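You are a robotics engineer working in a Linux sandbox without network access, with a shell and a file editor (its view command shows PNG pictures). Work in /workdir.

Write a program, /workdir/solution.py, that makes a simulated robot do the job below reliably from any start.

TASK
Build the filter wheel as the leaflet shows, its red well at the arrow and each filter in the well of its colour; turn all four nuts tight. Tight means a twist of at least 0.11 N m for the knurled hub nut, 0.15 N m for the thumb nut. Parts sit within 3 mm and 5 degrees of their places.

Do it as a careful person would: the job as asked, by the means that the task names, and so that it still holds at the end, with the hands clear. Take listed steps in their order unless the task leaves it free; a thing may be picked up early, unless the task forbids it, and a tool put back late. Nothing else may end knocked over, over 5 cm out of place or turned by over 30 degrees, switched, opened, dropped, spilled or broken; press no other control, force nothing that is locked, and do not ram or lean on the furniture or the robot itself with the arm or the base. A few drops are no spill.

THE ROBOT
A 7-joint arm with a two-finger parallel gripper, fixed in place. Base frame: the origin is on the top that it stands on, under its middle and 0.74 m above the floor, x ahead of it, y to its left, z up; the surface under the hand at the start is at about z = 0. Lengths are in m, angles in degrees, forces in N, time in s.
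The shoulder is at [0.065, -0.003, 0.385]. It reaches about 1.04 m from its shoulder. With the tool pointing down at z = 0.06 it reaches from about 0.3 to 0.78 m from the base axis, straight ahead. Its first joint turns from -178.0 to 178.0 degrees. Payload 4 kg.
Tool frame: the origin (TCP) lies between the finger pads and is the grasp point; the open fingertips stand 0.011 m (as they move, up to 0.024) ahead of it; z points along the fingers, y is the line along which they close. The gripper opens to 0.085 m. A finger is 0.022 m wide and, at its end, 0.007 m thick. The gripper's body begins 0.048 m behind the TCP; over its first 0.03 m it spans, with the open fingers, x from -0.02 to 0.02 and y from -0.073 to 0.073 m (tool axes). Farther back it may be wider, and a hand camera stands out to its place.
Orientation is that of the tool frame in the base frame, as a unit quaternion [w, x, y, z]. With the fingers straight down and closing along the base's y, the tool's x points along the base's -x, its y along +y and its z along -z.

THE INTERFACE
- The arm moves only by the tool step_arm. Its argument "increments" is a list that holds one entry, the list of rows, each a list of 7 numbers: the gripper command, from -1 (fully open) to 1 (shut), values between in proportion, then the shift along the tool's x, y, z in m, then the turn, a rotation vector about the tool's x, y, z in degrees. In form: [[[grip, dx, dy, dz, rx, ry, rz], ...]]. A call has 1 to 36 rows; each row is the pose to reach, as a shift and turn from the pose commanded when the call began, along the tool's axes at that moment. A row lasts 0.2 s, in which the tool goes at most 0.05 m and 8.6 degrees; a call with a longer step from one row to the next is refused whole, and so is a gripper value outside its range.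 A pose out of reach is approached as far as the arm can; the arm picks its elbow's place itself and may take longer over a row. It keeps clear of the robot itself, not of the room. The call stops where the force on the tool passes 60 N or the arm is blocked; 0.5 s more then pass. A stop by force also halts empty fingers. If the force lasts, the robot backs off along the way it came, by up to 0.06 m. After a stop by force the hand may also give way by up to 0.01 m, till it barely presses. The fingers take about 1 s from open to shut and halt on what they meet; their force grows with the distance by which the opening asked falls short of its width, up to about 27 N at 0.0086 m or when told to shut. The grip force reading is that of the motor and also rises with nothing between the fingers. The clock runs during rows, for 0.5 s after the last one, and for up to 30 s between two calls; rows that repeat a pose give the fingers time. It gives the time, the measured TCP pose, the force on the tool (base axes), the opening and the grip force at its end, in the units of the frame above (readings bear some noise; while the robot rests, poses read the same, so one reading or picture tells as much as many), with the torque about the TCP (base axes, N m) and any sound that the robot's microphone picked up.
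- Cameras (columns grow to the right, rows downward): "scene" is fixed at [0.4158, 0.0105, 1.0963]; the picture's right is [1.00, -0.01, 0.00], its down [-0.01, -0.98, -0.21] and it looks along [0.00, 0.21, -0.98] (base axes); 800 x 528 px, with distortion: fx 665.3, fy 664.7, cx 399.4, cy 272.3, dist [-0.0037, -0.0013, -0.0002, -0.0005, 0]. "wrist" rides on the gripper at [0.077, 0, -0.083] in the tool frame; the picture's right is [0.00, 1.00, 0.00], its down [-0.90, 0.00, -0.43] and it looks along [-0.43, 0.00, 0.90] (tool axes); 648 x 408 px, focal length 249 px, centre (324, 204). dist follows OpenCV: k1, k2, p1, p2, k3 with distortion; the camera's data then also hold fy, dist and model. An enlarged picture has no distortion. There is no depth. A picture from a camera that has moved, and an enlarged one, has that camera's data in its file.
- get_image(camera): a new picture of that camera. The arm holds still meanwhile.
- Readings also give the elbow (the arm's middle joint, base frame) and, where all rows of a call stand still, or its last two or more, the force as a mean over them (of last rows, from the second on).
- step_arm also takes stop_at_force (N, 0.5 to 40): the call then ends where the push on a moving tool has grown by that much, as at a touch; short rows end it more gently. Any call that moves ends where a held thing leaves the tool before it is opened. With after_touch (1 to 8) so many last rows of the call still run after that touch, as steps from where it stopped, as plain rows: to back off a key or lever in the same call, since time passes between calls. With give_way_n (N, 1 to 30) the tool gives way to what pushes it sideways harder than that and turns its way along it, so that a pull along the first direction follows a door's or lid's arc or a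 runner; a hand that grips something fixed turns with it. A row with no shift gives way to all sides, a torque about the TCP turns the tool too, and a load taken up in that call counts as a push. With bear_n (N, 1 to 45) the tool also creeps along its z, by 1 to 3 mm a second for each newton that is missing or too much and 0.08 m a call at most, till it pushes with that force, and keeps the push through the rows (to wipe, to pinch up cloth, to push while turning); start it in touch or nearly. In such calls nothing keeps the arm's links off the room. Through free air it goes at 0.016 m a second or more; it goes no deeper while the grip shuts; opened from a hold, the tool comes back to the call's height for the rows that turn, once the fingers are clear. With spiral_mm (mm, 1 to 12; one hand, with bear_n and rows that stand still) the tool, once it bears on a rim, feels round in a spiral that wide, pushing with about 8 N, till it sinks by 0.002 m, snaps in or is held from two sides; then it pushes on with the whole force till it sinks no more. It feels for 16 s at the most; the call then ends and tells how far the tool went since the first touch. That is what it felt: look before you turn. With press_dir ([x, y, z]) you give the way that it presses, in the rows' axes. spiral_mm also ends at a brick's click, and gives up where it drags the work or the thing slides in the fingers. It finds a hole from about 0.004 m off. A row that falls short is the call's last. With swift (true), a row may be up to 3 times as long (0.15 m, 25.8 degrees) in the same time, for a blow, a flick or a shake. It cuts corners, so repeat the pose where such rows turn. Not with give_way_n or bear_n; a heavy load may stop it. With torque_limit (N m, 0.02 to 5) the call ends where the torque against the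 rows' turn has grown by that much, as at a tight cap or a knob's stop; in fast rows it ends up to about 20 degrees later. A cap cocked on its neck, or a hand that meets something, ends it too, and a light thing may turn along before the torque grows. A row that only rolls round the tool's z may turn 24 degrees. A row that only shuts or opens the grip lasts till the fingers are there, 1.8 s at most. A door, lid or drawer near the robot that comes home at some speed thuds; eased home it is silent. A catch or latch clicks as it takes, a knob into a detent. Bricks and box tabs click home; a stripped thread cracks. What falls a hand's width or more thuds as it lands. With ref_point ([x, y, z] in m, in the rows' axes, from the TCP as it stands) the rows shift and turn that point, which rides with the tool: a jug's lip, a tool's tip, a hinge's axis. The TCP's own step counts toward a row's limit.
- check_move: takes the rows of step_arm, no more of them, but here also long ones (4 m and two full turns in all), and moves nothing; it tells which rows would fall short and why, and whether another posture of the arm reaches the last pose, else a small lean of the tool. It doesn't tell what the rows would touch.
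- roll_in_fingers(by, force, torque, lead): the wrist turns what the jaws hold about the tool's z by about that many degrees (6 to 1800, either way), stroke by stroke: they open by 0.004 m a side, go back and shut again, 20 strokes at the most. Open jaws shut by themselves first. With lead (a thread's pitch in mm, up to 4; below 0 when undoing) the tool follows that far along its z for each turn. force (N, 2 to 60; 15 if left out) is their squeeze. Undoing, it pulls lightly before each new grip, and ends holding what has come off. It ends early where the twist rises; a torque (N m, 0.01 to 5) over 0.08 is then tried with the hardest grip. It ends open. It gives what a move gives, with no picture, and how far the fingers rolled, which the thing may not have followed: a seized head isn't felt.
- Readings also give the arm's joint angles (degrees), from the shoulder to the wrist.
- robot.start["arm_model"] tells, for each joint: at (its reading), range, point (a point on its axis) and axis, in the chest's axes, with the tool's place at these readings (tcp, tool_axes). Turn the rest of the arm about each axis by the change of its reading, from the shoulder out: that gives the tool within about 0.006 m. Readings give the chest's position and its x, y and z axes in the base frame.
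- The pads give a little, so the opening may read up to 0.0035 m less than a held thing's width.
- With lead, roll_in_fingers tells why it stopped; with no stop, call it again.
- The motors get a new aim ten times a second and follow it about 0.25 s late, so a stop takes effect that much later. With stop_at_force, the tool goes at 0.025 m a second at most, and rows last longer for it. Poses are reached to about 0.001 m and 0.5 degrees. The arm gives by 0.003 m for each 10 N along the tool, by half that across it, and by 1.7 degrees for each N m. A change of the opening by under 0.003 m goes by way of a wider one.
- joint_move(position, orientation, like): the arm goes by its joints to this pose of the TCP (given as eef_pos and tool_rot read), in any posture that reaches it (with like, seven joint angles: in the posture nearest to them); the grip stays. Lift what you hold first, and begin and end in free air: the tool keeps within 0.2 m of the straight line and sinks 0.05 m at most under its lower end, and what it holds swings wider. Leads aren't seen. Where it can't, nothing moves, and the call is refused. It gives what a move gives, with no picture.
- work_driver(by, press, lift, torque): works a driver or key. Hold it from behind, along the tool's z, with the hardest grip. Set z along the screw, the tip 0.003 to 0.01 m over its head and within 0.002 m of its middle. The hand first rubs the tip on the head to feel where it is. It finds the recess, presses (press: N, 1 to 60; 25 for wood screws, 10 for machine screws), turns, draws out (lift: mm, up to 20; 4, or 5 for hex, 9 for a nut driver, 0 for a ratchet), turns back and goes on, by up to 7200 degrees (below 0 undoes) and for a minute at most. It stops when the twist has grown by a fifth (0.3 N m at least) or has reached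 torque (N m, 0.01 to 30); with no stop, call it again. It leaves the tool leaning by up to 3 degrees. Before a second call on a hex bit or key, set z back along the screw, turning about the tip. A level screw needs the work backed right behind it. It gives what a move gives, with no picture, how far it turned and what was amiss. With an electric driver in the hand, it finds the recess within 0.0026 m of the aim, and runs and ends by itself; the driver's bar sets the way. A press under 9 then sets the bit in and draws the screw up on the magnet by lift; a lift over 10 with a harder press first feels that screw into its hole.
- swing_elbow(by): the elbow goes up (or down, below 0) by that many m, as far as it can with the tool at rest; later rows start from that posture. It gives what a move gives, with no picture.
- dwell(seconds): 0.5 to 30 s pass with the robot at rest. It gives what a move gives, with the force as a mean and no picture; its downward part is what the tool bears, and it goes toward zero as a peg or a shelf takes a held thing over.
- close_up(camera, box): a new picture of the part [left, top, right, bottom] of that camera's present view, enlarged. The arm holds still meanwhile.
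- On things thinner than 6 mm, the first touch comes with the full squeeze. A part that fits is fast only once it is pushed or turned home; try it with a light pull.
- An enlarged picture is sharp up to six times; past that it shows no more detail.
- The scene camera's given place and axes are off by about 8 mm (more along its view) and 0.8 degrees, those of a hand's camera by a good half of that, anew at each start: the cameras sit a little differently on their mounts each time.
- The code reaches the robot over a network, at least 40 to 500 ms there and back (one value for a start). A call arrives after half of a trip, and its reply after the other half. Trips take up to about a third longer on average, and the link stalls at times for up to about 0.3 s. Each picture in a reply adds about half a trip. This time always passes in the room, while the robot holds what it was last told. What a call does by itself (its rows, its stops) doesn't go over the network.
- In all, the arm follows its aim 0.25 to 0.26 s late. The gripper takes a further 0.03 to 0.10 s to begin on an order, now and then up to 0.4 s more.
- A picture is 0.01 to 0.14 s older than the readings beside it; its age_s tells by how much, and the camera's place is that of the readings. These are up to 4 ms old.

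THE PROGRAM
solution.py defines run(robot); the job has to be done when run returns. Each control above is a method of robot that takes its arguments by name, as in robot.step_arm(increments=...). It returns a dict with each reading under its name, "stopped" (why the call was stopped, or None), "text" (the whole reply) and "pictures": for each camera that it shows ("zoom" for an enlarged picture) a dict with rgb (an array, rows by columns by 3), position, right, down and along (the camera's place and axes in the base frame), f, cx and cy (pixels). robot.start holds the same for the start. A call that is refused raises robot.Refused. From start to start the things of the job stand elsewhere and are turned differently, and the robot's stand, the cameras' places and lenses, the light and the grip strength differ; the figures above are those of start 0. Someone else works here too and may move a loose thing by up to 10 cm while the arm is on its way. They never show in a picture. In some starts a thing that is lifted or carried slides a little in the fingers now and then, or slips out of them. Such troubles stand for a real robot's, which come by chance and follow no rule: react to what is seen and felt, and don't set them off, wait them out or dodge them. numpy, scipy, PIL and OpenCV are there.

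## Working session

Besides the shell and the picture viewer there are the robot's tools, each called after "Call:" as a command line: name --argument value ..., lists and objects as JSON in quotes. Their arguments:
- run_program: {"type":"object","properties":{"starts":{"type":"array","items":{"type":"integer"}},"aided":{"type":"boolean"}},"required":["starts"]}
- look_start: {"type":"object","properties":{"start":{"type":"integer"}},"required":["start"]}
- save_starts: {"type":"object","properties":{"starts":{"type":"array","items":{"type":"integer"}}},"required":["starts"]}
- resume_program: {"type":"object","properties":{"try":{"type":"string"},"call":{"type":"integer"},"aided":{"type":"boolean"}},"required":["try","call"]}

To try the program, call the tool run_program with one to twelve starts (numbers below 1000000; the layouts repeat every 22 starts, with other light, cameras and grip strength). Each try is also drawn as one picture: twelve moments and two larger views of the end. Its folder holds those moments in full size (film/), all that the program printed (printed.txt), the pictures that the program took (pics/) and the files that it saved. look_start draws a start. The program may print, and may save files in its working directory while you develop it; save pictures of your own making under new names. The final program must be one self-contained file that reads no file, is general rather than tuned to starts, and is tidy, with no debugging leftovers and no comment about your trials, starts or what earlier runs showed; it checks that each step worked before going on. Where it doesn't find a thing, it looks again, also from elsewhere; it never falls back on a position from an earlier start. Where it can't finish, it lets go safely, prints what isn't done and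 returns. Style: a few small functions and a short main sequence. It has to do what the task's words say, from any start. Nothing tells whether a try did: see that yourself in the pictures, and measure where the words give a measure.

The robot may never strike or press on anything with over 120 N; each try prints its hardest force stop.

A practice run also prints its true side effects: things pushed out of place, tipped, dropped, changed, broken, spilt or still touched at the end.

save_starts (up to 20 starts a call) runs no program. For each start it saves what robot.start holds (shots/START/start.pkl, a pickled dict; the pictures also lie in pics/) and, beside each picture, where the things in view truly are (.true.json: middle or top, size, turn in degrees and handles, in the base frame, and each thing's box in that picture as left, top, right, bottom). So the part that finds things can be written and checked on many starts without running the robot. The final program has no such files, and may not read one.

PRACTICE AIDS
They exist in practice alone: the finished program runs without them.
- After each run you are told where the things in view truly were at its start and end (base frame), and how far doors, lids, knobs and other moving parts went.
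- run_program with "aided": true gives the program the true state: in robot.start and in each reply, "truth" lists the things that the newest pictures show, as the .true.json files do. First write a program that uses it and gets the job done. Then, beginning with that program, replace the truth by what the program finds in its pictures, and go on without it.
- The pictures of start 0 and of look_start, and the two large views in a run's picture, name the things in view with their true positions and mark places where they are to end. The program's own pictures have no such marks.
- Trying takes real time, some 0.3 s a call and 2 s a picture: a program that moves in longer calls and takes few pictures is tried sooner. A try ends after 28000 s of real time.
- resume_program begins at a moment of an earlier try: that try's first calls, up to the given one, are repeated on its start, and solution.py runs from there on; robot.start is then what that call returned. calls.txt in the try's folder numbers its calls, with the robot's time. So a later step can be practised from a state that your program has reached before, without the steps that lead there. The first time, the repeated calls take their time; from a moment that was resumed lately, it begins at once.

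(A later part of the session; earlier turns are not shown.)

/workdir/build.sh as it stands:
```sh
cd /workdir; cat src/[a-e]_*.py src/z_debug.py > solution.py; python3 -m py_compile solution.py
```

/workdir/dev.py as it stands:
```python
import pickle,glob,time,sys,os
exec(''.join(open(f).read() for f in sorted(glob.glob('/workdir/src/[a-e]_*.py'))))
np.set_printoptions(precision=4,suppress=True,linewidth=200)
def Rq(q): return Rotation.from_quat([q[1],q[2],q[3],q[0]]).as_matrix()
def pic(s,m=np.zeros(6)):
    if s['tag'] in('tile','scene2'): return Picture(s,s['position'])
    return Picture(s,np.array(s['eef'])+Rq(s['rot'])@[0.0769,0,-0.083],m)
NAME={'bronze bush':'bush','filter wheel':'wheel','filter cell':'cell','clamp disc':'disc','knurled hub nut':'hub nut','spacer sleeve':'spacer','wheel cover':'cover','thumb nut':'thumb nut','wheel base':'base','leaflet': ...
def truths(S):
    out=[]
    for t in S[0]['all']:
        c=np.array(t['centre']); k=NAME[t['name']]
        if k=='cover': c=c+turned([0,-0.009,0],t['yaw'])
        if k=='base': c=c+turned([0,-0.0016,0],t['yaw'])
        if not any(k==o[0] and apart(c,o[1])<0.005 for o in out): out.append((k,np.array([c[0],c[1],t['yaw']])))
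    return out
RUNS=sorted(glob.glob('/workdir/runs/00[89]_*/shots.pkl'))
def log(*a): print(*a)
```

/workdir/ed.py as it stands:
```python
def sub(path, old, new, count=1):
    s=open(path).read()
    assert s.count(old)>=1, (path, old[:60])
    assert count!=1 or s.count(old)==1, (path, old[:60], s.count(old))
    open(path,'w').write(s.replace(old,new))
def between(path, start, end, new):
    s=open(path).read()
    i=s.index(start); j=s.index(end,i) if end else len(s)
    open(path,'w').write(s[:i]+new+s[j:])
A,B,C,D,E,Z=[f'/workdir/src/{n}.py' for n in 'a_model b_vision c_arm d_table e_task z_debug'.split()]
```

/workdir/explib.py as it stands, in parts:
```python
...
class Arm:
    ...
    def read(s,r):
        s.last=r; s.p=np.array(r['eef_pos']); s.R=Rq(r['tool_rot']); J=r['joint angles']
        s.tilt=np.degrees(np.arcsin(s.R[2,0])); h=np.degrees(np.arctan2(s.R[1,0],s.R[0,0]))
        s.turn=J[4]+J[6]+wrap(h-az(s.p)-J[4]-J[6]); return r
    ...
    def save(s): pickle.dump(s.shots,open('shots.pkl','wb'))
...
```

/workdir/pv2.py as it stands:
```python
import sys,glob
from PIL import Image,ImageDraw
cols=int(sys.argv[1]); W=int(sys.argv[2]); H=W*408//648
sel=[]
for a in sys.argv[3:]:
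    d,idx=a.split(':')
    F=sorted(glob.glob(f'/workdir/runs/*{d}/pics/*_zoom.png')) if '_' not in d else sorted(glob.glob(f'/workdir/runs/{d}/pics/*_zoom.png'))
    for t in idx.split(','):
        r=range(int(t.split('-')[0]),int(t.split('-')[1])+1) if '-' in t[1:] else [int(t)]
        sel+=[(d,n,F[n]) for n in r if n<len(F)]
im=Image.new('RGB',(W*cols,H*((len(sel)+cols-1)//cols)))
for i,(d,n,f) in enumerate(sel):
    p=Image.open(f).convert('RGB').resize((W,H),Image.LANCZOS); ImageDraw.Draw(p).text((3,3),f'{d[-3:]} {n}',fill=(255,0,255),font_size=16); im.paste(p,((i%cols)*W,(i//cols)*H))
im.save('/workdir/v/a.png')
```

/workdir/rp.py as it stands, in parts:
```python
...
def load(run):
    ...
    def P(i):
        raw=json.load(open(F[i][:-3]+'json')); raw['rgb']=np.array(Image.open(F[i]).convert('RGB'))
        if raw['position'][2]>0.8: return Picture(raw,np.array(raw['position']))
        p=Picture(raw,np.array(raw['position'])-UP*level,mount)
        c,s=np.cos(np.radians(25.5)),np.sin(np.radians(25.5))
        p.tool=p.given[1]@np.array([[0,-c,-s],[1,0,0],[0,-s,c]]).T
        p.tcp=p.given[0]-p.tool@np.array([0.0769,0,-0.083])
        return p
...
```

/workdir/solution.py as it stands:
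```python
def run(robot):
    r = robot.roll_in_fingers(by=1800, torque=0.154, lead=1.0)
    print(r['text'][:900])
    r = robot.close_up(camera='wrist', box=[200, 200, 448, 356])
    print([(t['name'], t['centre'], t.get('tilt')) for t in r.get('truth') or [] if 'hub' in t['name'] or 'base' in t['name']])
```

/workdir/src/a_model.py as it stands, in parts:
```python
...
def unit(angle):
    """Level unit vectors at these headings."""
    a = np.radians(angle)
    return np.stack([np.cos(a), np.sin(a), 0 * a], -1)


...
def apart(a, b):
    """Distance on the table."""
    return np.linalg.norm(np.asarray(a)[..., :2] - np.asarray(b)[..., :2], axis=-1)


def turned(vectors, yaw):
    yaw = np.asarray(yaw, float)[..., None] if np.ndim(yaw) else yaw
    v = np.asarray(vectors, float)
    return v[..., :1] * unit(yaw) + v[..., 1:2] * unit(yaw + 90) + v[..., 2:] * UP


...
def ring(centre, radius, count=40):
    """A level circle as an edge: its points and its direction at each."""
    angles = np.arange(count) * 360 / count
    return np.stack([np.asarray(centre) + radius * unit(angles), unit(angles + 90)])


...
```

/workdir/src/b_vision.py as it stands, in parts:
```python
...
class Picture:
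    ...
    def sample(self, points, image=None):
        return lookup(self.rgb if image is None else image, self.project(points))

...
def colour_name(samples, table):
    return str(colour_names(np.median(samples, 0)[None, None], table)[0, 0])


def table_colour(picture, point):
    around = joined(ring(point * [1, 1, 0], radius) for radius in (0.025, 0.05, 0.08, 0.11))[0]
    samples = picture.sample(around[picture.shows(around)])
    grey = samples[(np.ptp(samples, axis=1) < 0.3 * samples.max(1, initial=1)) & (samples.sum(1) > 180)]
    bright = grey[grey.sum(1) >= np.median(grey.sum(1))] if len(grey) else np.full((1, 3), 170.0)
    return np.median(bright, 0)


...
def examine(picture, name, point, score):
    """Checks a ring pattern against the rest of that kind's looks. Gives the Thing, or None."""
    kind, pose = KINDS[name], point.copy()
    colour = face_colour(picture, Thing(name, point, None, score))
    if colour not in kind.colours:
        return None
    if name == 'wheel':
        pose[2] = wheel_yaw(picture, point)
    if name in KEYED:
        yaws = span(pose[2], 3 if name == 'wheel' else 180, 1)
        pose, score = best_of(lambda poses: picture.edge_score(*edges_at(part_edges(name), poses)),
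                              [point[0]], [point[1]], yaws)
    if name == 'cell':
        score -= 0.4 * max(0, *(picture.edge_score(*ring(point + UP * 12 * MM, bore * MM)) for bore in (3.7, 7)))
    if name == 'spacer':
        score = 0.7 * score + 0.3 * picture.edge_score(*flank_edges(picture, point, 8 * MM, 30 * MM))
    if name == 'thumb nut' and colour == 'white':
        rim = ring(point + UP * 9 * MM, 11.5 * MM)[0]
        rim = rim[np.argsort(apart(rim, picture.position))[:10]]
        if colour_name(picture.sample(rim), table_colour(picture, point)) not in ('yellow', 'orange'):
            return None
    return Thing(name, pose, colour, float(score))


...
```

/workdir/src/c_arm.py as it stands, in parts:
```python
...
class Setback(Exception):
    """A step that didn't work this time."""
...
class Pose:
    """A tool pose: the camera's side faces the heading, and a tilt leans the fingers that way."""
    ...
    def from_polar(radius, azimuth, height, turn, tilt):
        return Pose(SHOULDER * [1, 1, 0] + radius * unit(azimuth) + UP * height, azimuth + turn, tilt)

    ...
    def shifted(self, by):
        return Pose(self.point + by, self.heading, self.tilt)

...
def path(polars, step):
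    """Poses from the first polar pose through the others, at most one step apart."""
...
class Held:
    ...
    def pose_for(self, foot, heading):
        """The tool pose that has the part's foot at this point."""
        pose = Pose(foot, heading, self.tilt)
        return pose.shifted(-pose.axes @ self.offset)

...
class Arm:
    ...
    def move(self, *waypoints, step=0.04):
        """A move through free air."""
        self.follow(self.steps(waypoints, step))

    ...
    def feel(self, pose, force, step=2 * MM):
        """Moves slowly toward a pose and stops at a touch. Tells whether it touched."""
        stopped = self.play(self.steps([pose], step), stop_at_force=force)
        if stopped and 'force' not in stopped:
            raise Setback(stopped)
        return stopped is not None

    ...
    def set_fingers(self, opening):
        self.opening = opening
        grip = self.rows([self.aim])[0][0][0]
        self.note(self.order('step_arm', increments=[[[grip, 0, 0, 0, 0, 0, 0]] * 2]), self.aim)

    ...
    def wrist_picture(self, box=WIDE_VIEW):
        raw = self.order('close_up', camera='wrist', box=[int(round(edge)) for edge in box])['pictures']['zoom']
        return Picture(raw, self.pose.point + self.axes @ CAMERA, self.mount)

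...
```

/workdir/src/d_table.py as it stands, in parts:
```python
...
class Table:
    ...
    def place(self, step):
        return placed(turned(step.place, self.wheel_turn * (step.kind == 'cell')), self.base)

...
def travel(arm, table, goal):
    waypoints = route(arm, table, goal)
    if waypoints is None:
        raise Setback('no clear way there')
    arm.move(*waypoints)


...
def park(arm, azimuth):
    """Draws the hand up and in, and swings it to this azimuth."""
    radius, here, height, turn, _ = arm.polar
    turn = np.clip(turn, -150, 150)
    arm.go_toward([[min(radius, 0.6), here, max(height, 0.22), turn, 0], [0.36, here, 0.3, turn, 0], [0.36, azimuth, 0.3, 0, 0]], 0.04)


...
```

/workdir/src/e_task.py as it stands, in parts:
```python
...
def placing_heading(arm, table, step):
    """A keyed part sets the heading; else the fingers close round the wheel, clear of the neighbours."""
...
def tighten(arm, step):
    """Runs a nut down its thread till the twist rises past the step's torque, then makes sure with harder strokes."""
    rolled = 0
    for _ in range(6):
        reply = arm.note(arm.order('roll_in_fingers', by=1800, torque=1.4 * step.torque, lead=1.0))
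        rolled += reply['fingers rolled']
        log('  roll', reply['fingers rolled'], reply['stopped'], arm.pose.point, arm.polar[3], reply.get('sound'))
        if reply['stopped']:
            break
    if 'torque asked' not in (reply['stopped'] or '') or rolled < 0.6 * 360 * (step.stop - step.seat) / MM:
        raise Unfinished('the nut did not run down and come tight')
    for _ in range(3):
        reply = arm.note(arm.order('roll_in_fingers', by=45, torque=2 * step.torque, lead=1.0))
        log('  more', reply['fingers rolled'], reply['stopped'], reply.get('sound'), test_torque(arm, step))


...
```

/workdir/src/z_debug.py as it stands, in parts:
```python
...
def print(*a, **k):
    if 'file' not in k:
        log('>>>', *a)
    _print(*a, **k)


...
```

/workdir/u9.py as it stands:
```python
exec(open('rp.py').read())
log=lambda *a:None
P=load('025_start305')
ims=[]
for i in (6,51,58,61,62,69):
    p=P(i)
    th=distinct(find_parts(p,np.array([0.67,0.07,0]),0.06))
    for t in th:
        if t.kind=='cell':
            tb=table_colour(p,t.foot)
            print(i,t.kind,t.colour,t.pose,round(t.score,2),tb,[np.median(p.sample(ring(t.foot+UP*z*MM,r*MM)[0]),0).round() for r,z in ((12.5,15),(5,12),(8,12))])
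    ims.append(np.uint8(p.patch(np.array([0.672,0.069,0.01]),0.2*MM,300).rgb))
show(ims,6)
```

```bash
cd /workdir && sh build.sh && cat >> solution.py <<'EOF'


def run(robot):
    arm = Arm(robot)
    park(arm, 20)
    rows = []
    for k in range(40):
        p = Pose.from_polar(0.45 + 0.01 * (k % 5), 20 + 3 * (k % 3), 0.22, 30 * (k % 4) - 40, 0)
        out = []
        arm.move(p); out += list((arm.pose.point - p.point)[:2])
        q = p.shifted(-0.02 * UP)
        arm.move(q); out += list((arm.pose.point - q.point)[:2])
        if k % 2:
            arm.move(q)
        out += list((arm.pose.point - q.point)[:2])
        r = arm.aim.shifted(-0.01 * UP)
        arm.feel(r, 5, MM); out += list((arm.pose.point - q.point)[:2])
        r = arm.aim.shifted(-0.01 * UP)
        arm.feel(r, 5, 3 * MM); out += list((arm.pose.point - q.point)[:2])
        rows.append(out)
    np.save('rows.npy', np.array(rows) * 1e3)
EOF
```

```text
(no output)
```

Call:
run_program --starts '[310,302]'

```text
start 310: the program ran to its end; ended at 325 s after 182 calls; force stops 0; side effects: none; picture: runs/028_start310/film.png
truly, at the start (base frame, m): wheel base middle [0.449, 0.003, 0.035], turned -46.0 degrees; filter wheel middle [0.256, 0.174, 0.009], turned -122.0 degrees; filter cell middle [0.478, -0.203, 0.008], turned 19.0 degrees; filter cell middle [0.357, 0.115, 0.008], turned -117.0 degrees; filter cell middle [0.462, -0.336, 0.008], turned -18.0 degrees; filter cell middle [0.542, -0.237, 0.008], turned -141.0 degrees; filter cell middle [0.538, -0.357, 0.008], turned 156.0 degrees; filter cell middle [0.421, -0.181, 0.008], turned 168.0 degrees; clamp disc middle [0.095, 0.263, 0.007], turned -165.0 degrees; spacer sleeve middle [0.283, -0.141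, 0.019], turned 161.0 degrees; spacer sleeve middle [0.533, 0.149, 0.019], turned 33.0 degrees; spacer sleeve middle [0.372, 0.31, 0.019], turned -95.0 degrees; wheel cover middle [0.663, -0.091, 0.009], turned -48.0 degrees; knurled hub nut middle [0.51, -0.146, 0.006], turned 23.0 degrees; thumb nut middle [0.657, -0.283, 0.007], turned 173.0 degrees; thumb nut middle [0.645, -0.412, 0.007], turned 106.0 degrees
truly, at the end (base frame, m): wheel base middle [0.449, 0.003, 0.035], turned -46.0 degrees; bronze bush middle [0.14, 0.016, 0.006], turned 17.0 degrees; filter wheel middle [0.256, 0.174, 0.009], turned -122.0 degrees; filter cell middle [0.478, -0.203, 0.008], turned 19.0 degrees; filter cell middle [0.357, 0.115, 0.008], turned -117.0 degrees; filter cell middle [0.462, -0.336, 0.008], turned -18.0 degrees; filter cell middle [0.542, -0.237, 0.008], turned -141.0 degrees; filter cell middle [0.538, -0.357, 0.008], turned 156.0 degrees; filter cell middle [0.421, -0.181, 0.008], turned 168.0 degrees; clamp disc middle [0.095, 0.263, 0.007], turned -165.0 degrees; spacer sleeve middle [0.283, -0.141, 0.019], turned 161.0 degrees; spacer sleeve middle [0.533, 0.149, 0.019], turned 33.0 degrees; spacer sleeve middle [0.372, 0.31, 0.019], turned -95.0 degrees; wheel cover middle [0.663, -0.091, 0.009], turned -48.0 degrees; knurled hub nut middle [0.51, -0.146, 0.006], turned 23.0 degrees; thumb nut middle [0.657, -0.283, 0.007], turned 173.0 degrees

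start 302: the program ran to its end; ended at 311 s after 182 calls; force stops 0; side effects: none; picture: runs/028_start302/film.png
truly, at the start (base frame, m): wheel base middle [0.465, 0.297, 0.035], turned 1.0 degrees; bronze bush middle [0.479, 0.089, 0.006], turned -35.0 degrees; filter wheel middle [0.22, 0.347, 0.009], turned 121.0 degrees; filter cell middle [0.798, 0.346, 0.008], turned 94.0 degrees; filter cell middle [0.504, 0.453, 0.008], turned -46.0 degrees; filter cell middle [0.447, 0.147, 0.008], turned -54.0 degrees; filter cell middle [0.784, 0.242, 0.008], turned -15.0 degrees; filter cell middle [0.676, 0.199, 0.008], turned 171.0 degrees; filter cell middle [0.597, 0.157, 0.008], turned 34.0 degrees; clamp disc middle [0.026, 0.326, 0.007], turned 134.0 degrees; spacer sleeve middle [0.102, 0.379, 0.019], turned 33.0 degrees; spacer sleeve middle [0.112, 0.48, 0.019], turned -30.0 degrees; spacer sleeve middle [0.345, 0.448, 0.019], turned 151.0 degrees; wheel cover middle [0.675, 0.411, 0.009], turned 0.0 degrees; knurled hub nut middle [0.391, 0.147, 0.006], turned 91.0 degrees; thumb nut middle [0.656, 0.255, 0.007], turned 90.0 degrees
truly, at the end (base frame, m): wheel base middle [0.465, 0.297, 0.035], turned 1.0 degrees; bronze bush middle [0.479, 0.089, 0.006], turned -35.0 degrees; filter wheel middle [0.22, 0.347, 0.009], turned 121.0 degrees; filter cell middle [0.798, 0.346, 0.008], turned 94.0 degrees; filter cell middle [0.447, 0.147, 0.008], turned -54.0 degrees; filter cell middle [0.784, 0.242, 0.008], turned -15.0 degrees; filter cell middle [0.676, 0.199, 0.008], turned 171.0 degrees; filter cell middle [0.597, 0.157, 0.008], turned 34.0 degrees; clamp disc middle [0.026, 0.326, 0.007], turned 134.0 degrees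; spacer sleeve middle [0.102, 0.379, 0.019], turned 33.0 degrees; wheel cover middle [0.675, 0.411, 0.009], turned 0.0 degrees; knurled hub nut middle [0.391, 0.147, 0.006], turned 91.0 degrees; thumb nut middle [0.656, 0.255, 0.007], turned 90.0 degrees; thumb nut middle [0.678, 0.084, 0.007], turned -12.0 degrees; thumb nut middle [0.887, 0.34, 0.007], turned -150.0 degrees
```

```bash
cd /workdir && python3 - <<'EOF'
import numpy as np
np.set_printoptions(precision=2,suppress=True,linewidth=200)
for s in (310,302):
    R=np.load(f'runs/028_start{s}/rows.npy').reshape(-1,5,2)
    print(s,'rms plain',np.sqrt((R[::2]**2).mean((0,2))),'rms repeat',np.sqrt((R[1::2]**2).mean((0,2))))
    print(np.corrcoef(R[::2].transpose(1,0,2).reshape(5,-1)))
    print(np.corrcoef(R[1::2].transpose(1,0,2).reshape(5,-1)))
    print(R[:12].reshape(12,-1))
EOF
```

```text
310 rms plain [0.97 0.9  0.9  0.62 0.62] rms repeat [0.95 1.07 0.69 0.72 0.72]
[[ 1.    0.41  0.41 -0.02 -0.24]
 [ 0.41  1.    1.    0.27  0.  ]
 [ 0.41  1.    1.    0.27  0.  ]
 [-0.02  0.27  0.27  1.    0.4 ]
 [-0.24  0.    0.    0.4   1.  ]]
[[ 1.    0.42  0.31 -0.39 -0.36]
 [ 0.42  1.    0.77 -0.43 -0.45]
 [ 0.31  0.77  1.   -0.37 -0.22]
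 [-0.39 -0.43 -0.37  1.    0.47]
 [-0.36 -0.45 -0.22  0.47  1.  ]]
[[-0.56  2.79 -1.56  1.19 -1.56  1.19 -0.66  0.79 -1.36 -0.21]
 [-0.23 -0.74 -0.33 -0.64  0.17  0.36  0.57 -0.64  1.07  1.16]
 [-0.93 -0.43 -0.53 -0.93 -0.53 -0.93  0.37 -0.83  0.47 -0.53]
 [ 0.55 -1.67 -2.65 -0.17 -1.35  0.13  0.75  1.43 -0.05  0.53]
 [ 0.85 -0.16 -0.35 -1.36 -0.35 -1.36  0.45  0.04 -0.05 -0.16]
 [ 2.74 -1.47  1.64 -1.47  0.34 -1.07 -0.06  2.03 -1.36  2.13]
 [ 0.44  1.67  0.44  1.07  0.44  1.07 -1.16 -0.03 -1.36 -0.33]
 [ 0.26 -0.54 -0.04 -0.44 -0.14 -0.64 -0.64  0.26 -0.24 -0.44]
 [ 0.58 -1.32  0.18 -0.22  0.18 -0.22  0.38  0.18 -0.12  0.78]
 [-0.45 -0.19 -1.45 -0.89 -0.15 -0.39  0.15  0.71  0.65 -0.29]
 [-0.73  2.17 -0.83  0.57 -0.83  0.57  0.27  0.57 -0.23  0.37]
 [ 0.65 -0.55 -1.45 -1.55 -0.45 -0.25  0.15  0.35  0.15  0.55]]
302 rms plain [0.76 0.6  0.6  0.51 0.45] rms repeat [0.74 0.7  0.47 0.45 0.54]
[[ 1.    0.6   0.6  -0.02  0.07]
 [ 0.6   1.    1.    0.28  0.16]
 [ 0.6   1.    1.    0.28  0.16]
 [-0.02  0.28  0.28  1.    0.19]
 [ 0.07  0.16  0.16  0.19  1.  ]]
[[ 1.    0.32  0.24 -0.25 -0.45]
 [ 0.32  1.    0.59 -0.52 -0.45]
 [ 0.24  0.59  1.   -0.37 -0.22]
 [-0.25 -0.52 -0.37  1.    0.23]
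 [-0.45 -0.45 -0.22  0.23  1.  ]]
[[ 1.64 -0.21  0.44 -1.11  0.44 -1.11 -0.06 -0.91  0.04 -0.91]
 [ 0.57 -1.24  0.77  0.36 -0.33  0.16 -0.13 -0.34  0.07  0.06]
 [-0.63  1.17 -1.03  0.67 -1.03  0.67  0.27  0.07 -0.43 -0.23]
 [ 0.25  0.53 -0.15 -0.07 -0.05  0.03  1.05  0.23  0.35 -0.67]
 [-0.95 -0.46 -0.85 -1.26 -0.85 -1.26 -0.65 -1.16 -0.75  0.04]
 [ 0.14  1.23 -0.06  0.93 -0.06  1.13  0.04 -0.07  0.44 -0.87]
 [ 1.34  0.77  0.64  0.77  0.64  0.77 -0.46 -0.23 -0.36 -0.23]
 [ 0.76 -0.14  0.76 -1.14  0.66  0.16 -0.74  0.36 -0.04  0.56]
 [-0.32 -0.02 -1.02 -0.02 -1.02 -0.02 -0.12 -0.02  0.48  0.28]
 [ 0.55 -0.19  0.05  0.61  0.15  0.71  0.35 -0.59 -0.85 -0.49]
 [-0.83 -1.13 -1.13 -0.13 -1.13 -0.13 -0.23 -0.03 -0.03 -0.33]
 [ 0.55  0.55  0.55 -0.85 -0.65  0.05 -0.85  0.05 -0.55  0.35]]
```

```bash
cd /workdir && cat > u10.py <<'EOF'
exec(open('rp.py').read())
import collections
log=lambda *a:None
def hsv(c,tb):
    return cv2.cvtColor(np.float32(c/tb)[None,None],cv2.COLOR_RGB2HSV)[0,0]
rows=[]
for d in sorted(glob.glob('runs/016_*')+glob.glob('runs/02[15]_*')):
    if not os.path.exists(d+'/log.txt'): continue
    try: P=load(os.path.basename(d))
    except Exception as e: continue
    for l in open(d+'/log.txt'):
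        m=re.match(r'\[\d+/(\d+)\] located cell (\w+)',l)
        if not m or re.search(r'lean [1-9]',l) or re.search(r'floor 0\.0[1-9]',l): continue
        i=int(m.group(1)); xy=np.array([float(x) for x in re.findall(r'\[([^\]]*)\]',l)[2].split()])*[1e-3,1e-3,0]
        p=P(i-1); tb=table_colour(p,xy)
        rim,glass=[p.sample(ring(xy+UP*z*MM,r*MM)[0]) for r,z in ((12.5,15),(6,12))]
        rows.append((m.group(2),colour_name(rim,tb),colour_name(glass,tb),hsv(np.median(rim,0),tb),hsv(np.median(glass,0),tb),d[5:],i-1))
print(collections.Counter(r[:3] for r in rows))
for c in CELL_COLOURS:
    for k in (3,4):
        H=np.array([r[k] for r in rows if r[0]==c]); H[:,0]=(H[:,0]+20)%360-20
        print(c,'rim' if k==3 else 'glass',np.percentile(H,[0,5,50,95,100],axis=0).T.round(2).tolist())
print([r[5:] for r in rows if r[0]!=r[2]])
EOF
python3 u10.py; cat drops2.py
```

```text
Counter({('green', 'green', 'green'): 45, ('blue', 'blue', 'blue'): 42, ('red', 'red', 'red'): 40, ('purple', 'purple', 'purple'): 39, ('yellow', 'yellow', 'yellow'): 38, ('white', 'white', 'white'): 37})
green rim [[127.53, 128.29, 129.9, 132.43, 135.67], [0.58, 0.61, 0.66, 0.7, 0.72], [0.54, 0.6, 0.73, 0.95, 1.01]]
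green glass [[124.64, 125.26, 127.18, 128.44, 128.83], [0.5, 0.51, 0.53, 0.57, 0.59], [0.4, 0.4, 0.42, 0.43, 0.44]]
yellow rim [[42.29, 47.92, 49.41, 57.48, 62.93], [0.44, 0.52, 0.87, 0.92, 0.93], [0.72, 0.82, 1.12, 1.34, 1.36]]
yellow glass [[41.62, 41.93, 42.59, 43.07, 43.36], [0.76, 0.77, 0.79, 0.82, 0.83], [0.73, 0.74, 0.76, 0.81, 0.83]]
red rim [[0.53, 1.6, 2.46, 3.7, 4.06], [0.78, 0.79, 0.83, 0.87, 0.88], [0.73, 0.81, 0.92, 1.08, 1.32]]
red glass [[-0.15, 0.02, 0.67, 1.33, 1.49], [0.67, 0.68, 0.7, 0.73, 0.73], [0.57, 0.57, 0.59, 0.62, 0.63]]
white rim [[2.92, 9.89, 43.9, 265.67, 321.83], [0.0, 0.0, 0.01, 0.04, 0.04], [1.09, 1.14, 1.27, 1.32, 1.38]]
white glass [[22.55, 30.12, 41.17, 71.41, 96.03], [0.01, 0.01, 0.02, 0.03, 0.06], [0.73, 0.74, 0.76, 0.8, 0.81]]
purple rim [[271.28, 271.78, 273.5, 278.01, 278.8], [0.57, 0.58, 0.65, 0.67, 0.69], [0.54, 0.62, 0.81, 0.94, 0.96]]
purple glass [[267.64, 267.68, 268.81, 269.96, 270.23], [0.54, 0.55, 0.58, 0.6, 0.61], [0.46, 0.47, 0.48, 0.51, 0.53]]
blue rim [[213.44, 216.08, 219.44, 221.09, 222.39], [0.7, 0.73, 0.8, 0.84, 0.86], [0.84, 0.87, 0.98, 1.31, 1.49]]
blue glass [[226.39, 226.46, 227.15, 227.98, 228.69], [0.68, 0.69, 0.71, 0.75, 0.76], [0.6, 0.61, 0.63, 0.65, 0.66]]
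[]


_put_in, _drops, _looks = put_in, {'rng': None}, looks
CHANCE = {'bush': 0.7, 'cell': 0.4, 'hub nut': 0.8, 'spacer': 0.5, 'thumb nut': 0.5}


def looks(arm, table, sought):
    for k, _ in enumerate(_looks(arm, table, sought)):
        yield
        if k >= 3:
            return


def put_in(arm, table, step):
    if _drops['rng'] is None:
        _drops['rng'] = np.random.default_rng(int(abs(table.base[0]) * 1e7) % 100000)
    rng = _drops['rng']
    if _drops.get(id(step)) or rng.random() > CHANCE.get(step.kind, 0):
        _drops[id(step)] = 1
        return _put_in(arm, table, step)
    _drops[id(step)] = 1
    heading, how = placing_heading(arm, table, step), rng.random()
    if how < 0.4:
        pose = Pose(table.base * [1, 1, 0] + UP * 0.15 + rng.normal(0, 0.003, 3), heading, rng.uniform(-10, 10))
    elif how < 0.6:
        pose = arm.held.pose_for(table.place(step) + UP * ABOVE_POSTS + rng.normal(0, 0.003, 3) * [1, 1, 0], heading)
    else:
        pose = Pose(table.base * [1, 1, 0] + UP * 0.14 + rng.uniform(-0.085, 0.085, 3) * [1, 1, 0], heading, rng.uniform(-20, 20))
    travel(arm, table, pose)
    let_go(arm, table)
    arm.wrist_picture((0, 0, 648, 408))
    name = {'cell': 'filter cell'}.get(step.kind, step.kind)
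    near = [(np.round(turned(np.array(t['centre']) - table.base * [1, 1, 0], -table.base[2]) * 1e3).tolist(), t['tilt']) for t in arm.reply.get('truth') or []
            if name in t['name'] and apart(t['centre'], table.base) < 0.16 and not any(apart(t['centre'], p.pose) < 0.004 and p.kind == step.kind and t['centre'][2] < p.floor + footprint(p)[1] for p in table.model())]
    log('DROP', step.name, round(how, 2), near)
    raise Setback('TEST DROP')


_carry_out = carry_out


def carry_out(arm, table, step):
    try:
        _carry_out(arm, table, step)
    except Unfinished as trouble:
        print('SKIPPED', step.name, trouble)
        _drops['skipped'] = _drops.get('skipped', 0) + 1
        if step.kind not in ('cell', 'thumb nut') or _drops['skipped'] > 1:
            raise
        table.forget_on_base()
```

```bash
cd /workdir && cat > u11.py <<'EOF'
exec(open('rp.py').read())
import collections
log=lambda *a:None
def hsv(c,tb):
    return cv2.cvtColor(np.float32(c/tb)[None,None],cv2.COLOR_RGB2HSV)[0,0]
rows=[]
for d in sorted(glob.glob('runs/01[67]_*')+glob.glob('runs/02[15]_*')):
    if not os.path.exists(d+'/log.txt'): continue
    try: P=load(os.path.basename(d))
    except Exception as e: continue
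    for l in open(d+'/log.txt'):
        m=re.match(r'\[\d+/(\d+)\] located (bush|hub nut|thumb nut|disc|spacer|cover|wheel)',l)
        if not m or re.search(r'lean [1-9]',l) or re.search(r'floor 0\.0[1-9]',l): continue
        i=int(m.group(1)); xy=np.array([float(x) for x in re.findall(r'\[([^\]]*)\]',l)[2].split()])*[1e-3,1e-3,0]
        p=P(i-1); tb=table_colour(p,xy); r,z=KINDS[m.group(2)].face
        rim=p.sample(ring(xy+UP*z*MM,r*MM)[0])
        rows.append((m.group(2),colour_name(rim,tb),hsv(np.median(rim,0),tb),d[5:],i-1))
print(collections.Counter(r[:2] for r in rows))
for c in KINDS:
    H=np.array([r[2] for r in rows if r[0]==c],float)
    if len(H):
        H[:,0]=(H[:,0]+20)%360-20
        print(c,np.percentile(H,[0,5,50,95,100],axis=0).T.round(2).tolist())
EOF
python3 u11.py
```

```text
Counter({('thumb nut', 'yellow'): 222, ('spacer', 'white'): 111, ('bush', 'orange'): 84, ('hub nut', 'red'): 50, ('wheel', 'black'): 39, ('disc', 'white'): 31, ('cover', 'black'): 31})
bush [[25.31, 26.07, 27.89, 29.65, 31.17], [0.58, 0.62, 0.67, 0.71, 0.73], [0.49, 0.67, 0.79, 1.06, 1.54]]
wheel [[216.84, 220.07, 228.15, 244.58, 253.05], [0.08, 0.08, 0.11, 0.13, 0.15], [0.14, 0.15, 0.21, 0.27, 0.28]]
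disc [[56.11, 203.23, 218.99, 237.72, 238.7], [0.01, 0.02, 0.03, 0.05, 0.08], [0.64, 0.7, 0.99, 1.25, 1.58]]
hub nut [[2.06, 2.08, 2.57, 3.04, 3.12], [0.81, 0.87, 0.89, 0.91, 0.92], [0.81, 0.89, 1.02, 1.3, 1.57]]
spacer [[206.72, 213.81, 223.31, 239.69, 258.1], [0.01, 0.02, 0.03, 0.05, 0.12], [0.68, 0.75, 0.89, 1.55, 1.74]]
cover [[209.58, 222.9, 238.68, 261.19, 274.93], [0.05, 0.05, 0.08, 0.11, 0.13], [0.2, 0.21, 0.24, 0.3, 0.46]]
thumb nut [[39.11, 40.28, 41.4, 43.53, 62.51], [0.45, 0.69, 0.74, 0.76, 0.79], [0.64, 0.68, 0.85, 1.25, 1.42]]
```

```bash
cd /workdir && cat runs/0[12]*/log.txt | grep -o "TRUE [a-z ]* \[.*tilt [0-9]*" | sed -E 's/\[.*\]//' | awk '{t=$NF; $NF=""; b=(t<10)?0:(t<80)?45:(t<100)?90:(t<170)?135:180; print $0, b}' | sort | uniq -c; grep -h "cell" runs/02[12]*/log.txt | grep -v "rest\|sight" | grep -A2 "lean 90" | cut -c1-230 | head -40
```

```text
     60 TRUE bronze bush tilt  0
     20 TRUE bronze bush tilt  180
     17 TRUE bronze bush tilt  90
     30 TRUE clamp disc tilt  0
      8 TRUE clamp disc tilt  45
    188 TRUE filter cell tilt  0
     17 TRUE filter cell tilt  180
      2 TRUE filter cell tilt  45
     11 TRUE filter cell tilt  90
     39 TRUE filter wheel tilt  0
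      4 TRUE filter wheel tilt  45
     29 TRUE knurled hub nut tilt  0
      4 TRUE knurled hub nut tilt  180
      4 TRUE knurled hub nut tilt  90
     91 TRUE spacer sleeve tilt  0
     12 TRUE spacer sleeve tilt  180
     18 TRUE spacer sleeve tilt  90
     65 TRUE thumb nut tilt  0
      2 TRUE thumb nut tilt  180
      6 TRUE thumb nut tilt  90
      3 TRUE wheel base tilt  0
     59 TRUE wheel cover tilt  0
     14 TRUE wheel cover tilt  45
[90/36] located cell green [   4.264  -10.3   -152.433] [456.342 117.12  123.   ] 0.9632 lean 90 floor 0.0 TRUE filter cell [0.457, 0.117, 0.014] tilt 90 yaw -147.0
[104/38] located cell green [ -0.11    0.3   179.086] [468.564  99.022 -45.5  ] 1.0131 lean 90 floor 0.0 TRUE filter cell [0.469, 0.1, 0.014] tilt 90 yaw -136.0
[119/40] located cell green [-0.028 -1.136 43.78 ] [467.295  99.317   0.   ] 0.7872 lean 0 floor 0.0 TRUE filter cell [0.467, 0.1, 0.008] tilt 0 yaw -12.0
[136/45] DONE green cell 302.5 real 727 cpu 109
--
[250/86] located cell white [17.695 -0.651 -1.5  ] [522.213 481.813   0.   ] 0.7062 lean 90 floor 0.0 TRUE spacer sleeve [0.516, 0.407, 0.019] tilt 0 yaw 143.0
[254/86] >>> white cell: the fingers missed it 610.6 [0.528 0.478 0.032] 0.0
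[263/89] NOT THERE Thing(kind='cell', pose=array([  -0.057,   -0.004, -110.   ]), colour='white', score=np.float64(0.7075345479871694), lean=90, floor=0.0)
--
[288/95] located cell white [ 11.3    10.328 270.   ] [-266.563 -164.186  -90.   ] 0.6182 lean 90 floor 0.0 TRUE spacer sleeve [0.088, 0.326, 0.019] tilt 0 yaw 123.0
[293/95] >>> white cell: the fingers missed it 746.7 [-0.267 -0.176  0.028] 0.0
[302/99] located cell white [-22.022  12.3   -47.   ] [-198.842 -152.386  180.   ] 0.491 lean 90 floor 0.0 TRUE spacer sleeve [0.088, 0.326, 0.019] tilt 0 yaw 123.0
[307/99] >>> white cell: the fingers missed it 777.8 [-0.21  -0.152  0.029] 0.0
[325/102] NOT THERE Thing(kind='cell', pose=array([  -0.239,    0.382, -164.   ]), colour='white', score=np.float64(0.6487742476183572), lean=90, floor=0.0)
--
[375/121] located cell white [-13.511 -26.177  40.   ] [-210.053  -63.597 -138.5  ] 0.6286 lean 90 floor 0.0 TRUE spacer sleeve [0.088, 0.326, 0.019] tilt 0 yaw 123.0
[380/121] >>> white cell: the fingers missed it 1009.2 [-0.218 -0.07   0.03 ] 0.0001
[405/125] located cell white [ -2.4 -20.3 280. ] [-218.012  623.921 -130.   ] 0.7255 lean 90 floor 0.0 TRUE clamp disc [0.006, 0.408, 0.007] tilt 0 yaw 87.0
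[405/125] >>> white cell: the arm finds no way to get there 1057.2 [-0.136  0.543  0.141] 0.0853
[410/128] NOT THERE Thing(kind='cell', pose=array([  -0.218,    0.624, -130.   ]), colour='white', score=np.float64(0.7255464091207753), lean=90, floor=0.0)
--
[481/152] located cell white [-6.8   -7.864  4.5  ] [-235.536  596.732 -151.5  ] 0.5527 lean 90 floor 0.0 TRUE clamp disc [0.006, 0.408, 0.007] tilt 0 yaw 87.0
[481/152] >>> white cell: the arm finds no way to get there 1310.8 [-0.207  0.525  0.109] 0.0853
[487/155] NOT THERE Thing(kind='cell', pose=array([ -0.231,   0.137, 168.5  ]), colour='white', score=np.float64(0.6331467182637892), lean=90, floor=0.0)
--
[674/167] located cell white [ -11.159   16.516 -285.5  ] [-231.131  -88.835  107.   ] 0.5694 lean 90 floor 0.0 TRUE spacer sleeve [0.088, 0.326, 0.019] tilt 0 yaw 123.0
[681/167] >>> white cell: the fingers missed it 1747.7 [-0.231 -0.089  0.033] 0.0001
[696/170] NOT THERE Thing(kind='cell', pose=array([  -0.211,    0.006, -161.   ]), colour='white', score=np.float64(0.6293940403833942), lean=90, floor=0.0)
--
[703/173] located cell white [  5.344  29.112 -31.5  ] [-220.994  -94.274   80.   ] 0.5212 lean 90 floor 0.0 TRUE spacer sleeve [0.088, 0.326, 0.019] tilt 0 yaw 123.0
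[707/173] >>> white cell: the fingers missed it 1814.7 [-0.221 -0.094  0.033] 0.0001
[729/176] NOT THERE Thing(kind='cell', pose=array([ -0.24 ,   0.375, 160.   ]), colour='white', score=np.float64(0.624922238870992), lean=90, floor=0.0)
--
[822/190] located cell white [ 26.5   -13.608  -2.5  ] [ 511.113  539.021 -177.5  ] 0.5265 lean 90 floor 0.0 TRUE spacer sleeve [0.516, 0.407, 0.019] tilt 0 yaw 143.0
[822/190] >>> white cell: the arm finds no way to get there 2095.1 [0.526 0.474 0.12 ] 0.0848
[828/194] located cell white [-16.   -8.6 -21.5] [113.665 182.786 181.5  ] 0.7633 lean 90 floor 0.0 TRUE spacer sleeve [0.088, 0.326, 0.019] tilt 0 yaw 123.0
[828/194] >>> white cell: the arm finds no way to get there 2112.4 [0.099 0.185 0.183] 0.0848
[834/198] located cell white [10.2 -4.9 20. ] [103.465 187.686 161.5  ] 0.5829 lean 90 floor 0.0 TRUE spacer sleeve [0.088, 0.326, 0.019] tilt 0 yaw 123.0
[834/198] >>> white cell: the arm finds no way to get there 2125.4 [0.116 0.193 0.182] 0.0848
[836/200] >>> Stopped at the white cell: it failed again and again. Not done: white cell, purple cell, blue cell, disc, hub nut, spacer, spacer, spacer, cover, thumb nut, thumb nut, thumb nut
```

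```bash
cd /workdir && python3 pv2.py 4 450 025_start300:35-60 >/dev/null; grep -n "cell" runs/025_start300/log.txt | grep -v rest | cut -c1-200 | tail -32
```

```text
82:[173/61]   sight cell [-0.085  0.373  0.     0.   ] 0.7614
83:[173/61] DONE red cell 287.6 real 676 cpu 99
85:[177/63]   sight cell [-0.048  0.198  0.     0.   ] 0.7024
86:[177/63] located cell white [-3.564  1.424  0.   ] [448.411 110.981   0.   ] 0.8126 lean 0 floor 0.0 
87:[180/64]   sight cell [ 0.35  -0.118  0.     0.   ] 0.6338
89:[184/65]   sight cell [ 0.332 -0.413  0.     0.   ] 0.5108
92:[189/67]   sight cell [ 0.224 -0.119  0.     0.   ] 0.6141
95:[195/68]   sight cell [0.837 0.101 0.    0.   ] 0.7001
96:[195/68] DONE white cell 323.1 real 771 cpu 114
98:[199/70]   sight cell [-0.302 -0.29   0.     0.   ] 0.7034
99:[199/70] located cell purple [0.149 0.391 0.   ] [384.664 152.014   0.   ] 0.9136 lean 0 floor 0.0 
100:[202/71]   sight cell [ 0.553 -0.275  0.     0.   ] 0.7743
102:[206/72]   sight cell [ 1.845 -0.48   0.     0.   ] 0.7176
105:[211/74]   sight cell [ 1.958 -0.099  0.     0.   ] 0.804
108:[217/75]   sight cell [ 1.432 -0.736  0.     0.   ] 0.7372
109:[217/75] DONE purple cell 358.9 real 873 cpu 128
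111:[221/77]   sight cell [-0.364 -0.143  0.     0.   ] 0.7099
112:[221/77] located cell blue [-0.569 -0.466  0.   ] [792.308 198.185   0.   ] 0.9202 lean 0 floor 0.0 
113:[224/78]   sight cell [0.322 0.35  0.    0.   ] 0.9343
117:[236/80]   sight cell [-0.071 -0.141  0.     0.   ] 0.7057
118:[236/80] located cell blue [ 0.601  0.158 10.54 ] [598.561 263.892   0.   ] 0.8902 lean 0 floor 0.0 
119:[239/81]   sight cell [ 0.422 -0.506  0.     0.   ] 0.9246
121:[242/82]   sight cell [ 0.373 -0.221  0.     0.   ] 0.8301
123:[244/82] >>> blue cell: a move ended short (stopped in row 7: the held thing left the tool; the commanded pose is now the measured one) 407.1 [0.504 0.294 0.128] 0.0
125:[251/85] NOT THERE Thing(kind='cell', pose=array([ 0.506,  0.293, 38.599]), colour='blue', score=1.2, lean=np.float64(0.0), floor=0)
127:[255/87]   sight cell [-0.181 -0.289  0.     0.   ] 0.6743
128:[255/87] located cell blue [0.336 1.04  0.   ] [611.193 269.773   0.   ] 0.8934 lean 0 floor 0.0 
129:[258/88]   sight cell [0.493 0.113 0.    0.   ] 0.9042
131:[262/89]   sight cell [-0.218 -0.144  0.     0.   ] 0.6961
134:[267/91]   sight cell [-0.861 -0.149  0.     0.   ] 0.4528
137:[273/92]   sight cell [-0.244  0.585  0.     0.   ] 0.7111
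138:[273/92] DONE blue cell 452.9 real 1112 cpu 170
```

```bash
cd /workdir && grep -H "located.*TRUE \(filter cell\|bronze bush\|spacer\).* tilt 1[78]" runs/0[12]*/log.txt | sed -E 's/runs\///; s/\/log.txt//' | awk '{print $1,$3,$4}' | sed -n '1,60p' | column -c 200
```

```text
bash: column: command not found
```

```bash
cd /workdir && grep -H "located.*TRUE \(filter cell\|bronze bush\|spacer\).* tilt 1[78]" runs/0[12]*/log.txt | sed -E 's/runs\///; s/\/log.txt//' | awk '{printf "%s %s %s; ", $1,$3,$4}'
```

```text
017_start200:[81/30] cell white; 017_start201:[56/22] cell white; 017_start201:[175/51] cell yellow; 017_start203:[45/21] cell green; 017_start203:[204/55] thumb nut; 017_start204:[122/58] cell white; 017_start204:[128/62] cell white; 017_start204:[144/66] cell white; 017_start205:[121/39] bush orange; 017_start207:[60/25] bush orange; 017_start207:[191/54] spacer white; 017_start211:[117/39] cell blue; 017_start211:[153/48] bush orange; 017_start211:[193/59] thumb nut; 017_start212:[97/33] spacer white; 017_start212:[133/42] cell white; 017_start212:[170/51] bush orange; 017_start212:[188/55] thumb nut; 021_start221:[205/74] cell purple; 021_start221:[443/141] spacer white; 021_start221:[529/165] thumb nut; 021_start221:[544/168] thumb nut; 021_start221:[570/175] thumb nut; 021_start222:[125/46] cell green; 021_start222:[442/138] spacer white; 021_start222:[500/154] spacer white; 021_start228:[61/25] bush orange; 021_start229:[63/26] bush orange; 021_start230:[501/149] spacer white; 021_start230:[524/157] spacer white; 021_start230:[646/192] thumb nut; 021_start230:[661/195] thumb nut; 021_start231:[75/36] bush orange; 021_start231:[81/40] bush orange; 021_start231:[87/44] bush orange; 021_start231:[93/48] bush orange; 021_start231:[99/52] bush orange; 021_start231:[105/56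] bush orange; 021_start231:[111/60] bush orange; 021_start231:[117/64] bush orange; 021_start231:[123/68] bush orange; 021_start231:[129/72] bush orange; 021_start231:[135/76] bush orange; 022_start232:[166/59] cell green; 022_start232:[180/61] cell green; 022_start232:[238/81] cell yellow; 022_start232:[252/83] cell yellow; 022_start232:[399/137] cell blue; 022_start234:[62/29] bush None; 
```

```bash
cd /workdir && python3 pv2.py 4 450 017_start201:51 017_start203:21 021_start221:74 021_start222:46 025_start300:70,77 021_start228:25 025_start305:22
```

```text
(no output)
```

View /workdir/v/a.png

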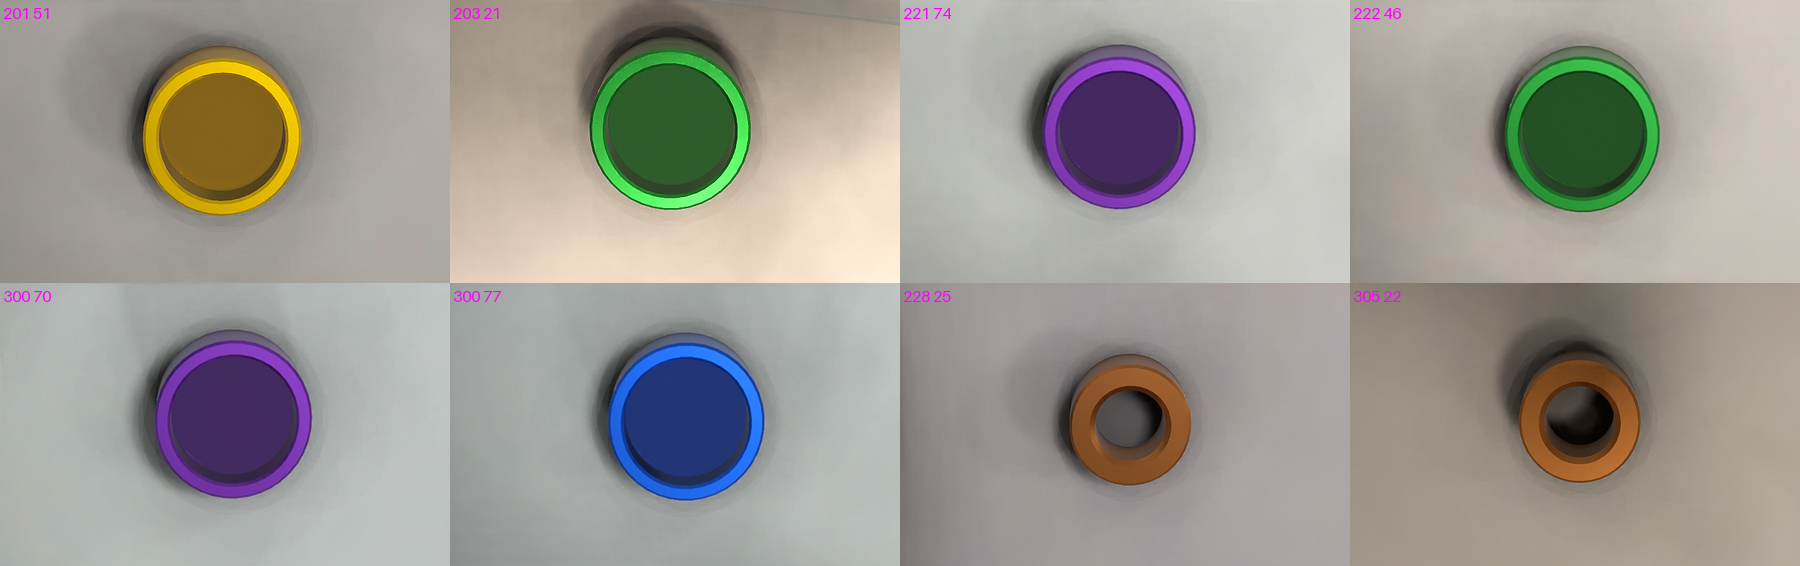

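```bash
cd /workdir && cat > /tmp/e3.py <<'EOF'
from ed import *
sub(B, """    if colour not in kind.colours:
        return None
    if name == 'wheel':
""", """    if name == 'cell' and colour == 'white':    # glare can whiten a rim, but not the glass with it
        colour = colour_name(picture.sample(ring(point + UP * 10 * MM, 5 * MM)[0]), table_colour(picture, point))
    if colour not in kind.colours:
        return None
    if name == 'wheel':
""")
sub(E, """    if 'torque asked' not in (reply['stopped'] or '') or rolled""", """    if 'shut on nothing' in (reply['stopped'] or ''):
        raise Setback('it came off before the thread took it')
    if 'torque asked' not in (reply['stopped'] or '') or rolled""")
EOF
python3 /tmp/e3.py; sh build.sh; python3 u9.py; grep -B12 -A14 ">>> cover" runs/025_start311/log.txt | cut -c1-220; grep -h "  more" runs/025_*/log.txt | sed -E 's/.*more //' | awk '{print $1, $2}' | sort -n | uniq -c
```

```text
6 cell yellow [0.692 0.07  0.   ] 0.72 [188.5137 183.6836 171.9072] [array([255., 254., 175.], dtype=float32), array([142., 105.,  20.], dtype=float32), array([142., 105.,  20.], dtype=float32)]
51 cell yellow [0.692 0.07  0.   ] 0.73 [188.5    183.9004 171.9004] [array([255., 254., 175.], dtype=float32), array([142., 105.,  21.], dtype=float32), array([142., 105.,  21.], dtype=float32)]
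62 cell yellow [0.671 0.068 0.   ] 0.77 [181.9854 171.2109 158.6816] [array([253., 239., 168.], dtype=float32), array([138.,  98.,  18.], dtype=float32), array([138.,  98.,  18.], dtype=float32)]
[323/108]   wheel 0.1466 0.5864 1.3966
[325/109]   sight spacer [ 0.008 -0.251  0.     0.   ] 0.7893
[326/109]   over [ 0.287 -0.186] 0.1889
[329/109]   touch True 0.1991 [-0.2, 0.6, 0.8]
[332/110]   sight spacer [ 0.268 -0.058  0.     0.   ] 0.6678
[332/110] DONE spacer 812.3 real 1662 cpu 187
[334/111]   base [-0.57   0.179  0.014] [49.304 56.696]
[334/111]   wheel 0.1327 0.5834 -0.1173
[338/113]   sight cover [ 0.629 -0.287 -0.019  0.163] 0.8977
[338/113] located cover black [-6.587  6.635  1.019] [861.688 394.153 162.981] 0.656 lean 0.0 floor 0.0 
[341/114]   sight cover [-0.162  0.528  0.026  0.177] 0.7738
[344/114] picked [ 0.885 26.081  0.033 10.101 40.   ] err [ 0.033 -0.172  0.293] width 0.0428 to 40.0 0 off [-14.271  -0.     31.068] room 9.1969
[347/114] >>> cover: a move ended short (None) 835.9 [0.648 0.336 0.044] 0.0428
[354/116] set down [ 0.681 29.688  0.034  0.    40.   ] True [ 0.661  0.342 -0.   ] lift 0.001
[358/117]   base [ 0.371 -0.025 -0.036] [49.304 56.696]
[358/117]   wheel 0.1685 0.606 -0.0815
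[362/119]   sight cover [-0.263  0.343  0.237  0.153] 0.8758
[362/119] located cover black [-0.601 -0.166 -0.044] [661.443 342.611 156.237] 0.8402 lean 0.0 floor 0.0 
[365/120]   sight cover [ 0.303 -0.323  0.06   0.31 ] 0.8101
[367/120] picked [ 0.692 29.668  0.031 10.     0.   ] err [ 0.757 -0.011 -0.063] width 0.0425 to 0.0 0 off [-0.48  -0.    30.781] room 11.9099
[368/121]   sight cover [ 0.494  0.029 -0.133  0.205] 0.7281
[371/122]   base [-0.129  0.021  0.007] [50.115 48.885]
[371/122]   wheel 0.161 0.4517 -0.089
[373/123]   sight cover [ 0.52  -0.496 -0.093 -0.176] 0.762
[374/123]   over [0.465 0.189] -0.1442
[377/123]   touch True -0.1015 [0.2, -0.8, -1.9]
[380/124]   sight cover [ 0.858  0.496 -0.19   0.077] 0.8004
      6 0.0 the
     68 1.0 the
     12 2.0 the
      2 10.0 the
      1 15.0 the
      2 19.0 the
      1 33.0 the
     28 45.0 None
```

```bash
cd /workdir && cat > drops5.py <<'EOF'


_put_in, _drops = put_in, {'rng': None}


def put_in(arm, table, step):
    if _drops['rng'] is None:
        _drops['rng'] = np.random.default_rng(int(abs(table.base[0]) * 1e7) % 100000)
    rng = _drops['rng']
    count = _drops[id(step)] = _drops.get(id(step), 0) + 1
    if count > {'hub nut': 2, 'thumb nut': 1}.get(step.kind, 0) or step.kind == 'thumb nut' and rng.random() < 0.4:
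        _drops[id(step)] = 9
        return _put_in(arm, table, step)
    heading = placing_heading(arm, table, step)
    spot = table.place(step) + rng.uniform(5, 9) * MM * unit(rng.uniform(0, 360))
    travel(arm, table, arm.held.pose_for(spot + UP * ABOVE_POSTS, heading))
    arm.move(arm.held.pose_for(spot + UP * (step.entry + 2 * MM), heading))
    arm.held, table.fallen_at = None, table.place(step)
    arm.set_fingers(0.045)
    arm.wrist_picture((0, 0, 648, 408))
    near = [(np.round(turned(np.array(t['centre']) - table.base * [1, 1, 0], -table.base[2]) * 1e3).tolist(), t['tilt']) for t in arm.reply.get('truth') or []
            if step.kind in t['name'] and apart(t['centre'], table.base) < 0.16]
    log('DROP', step.name, near)
    raise Setback('TEST DROP')
EOF
sh build.sh; cat drops5.py >> solution.py; mkdir -p old/src_run029; cp src/*.py old/src_run029/
```

```text
(no output)
```

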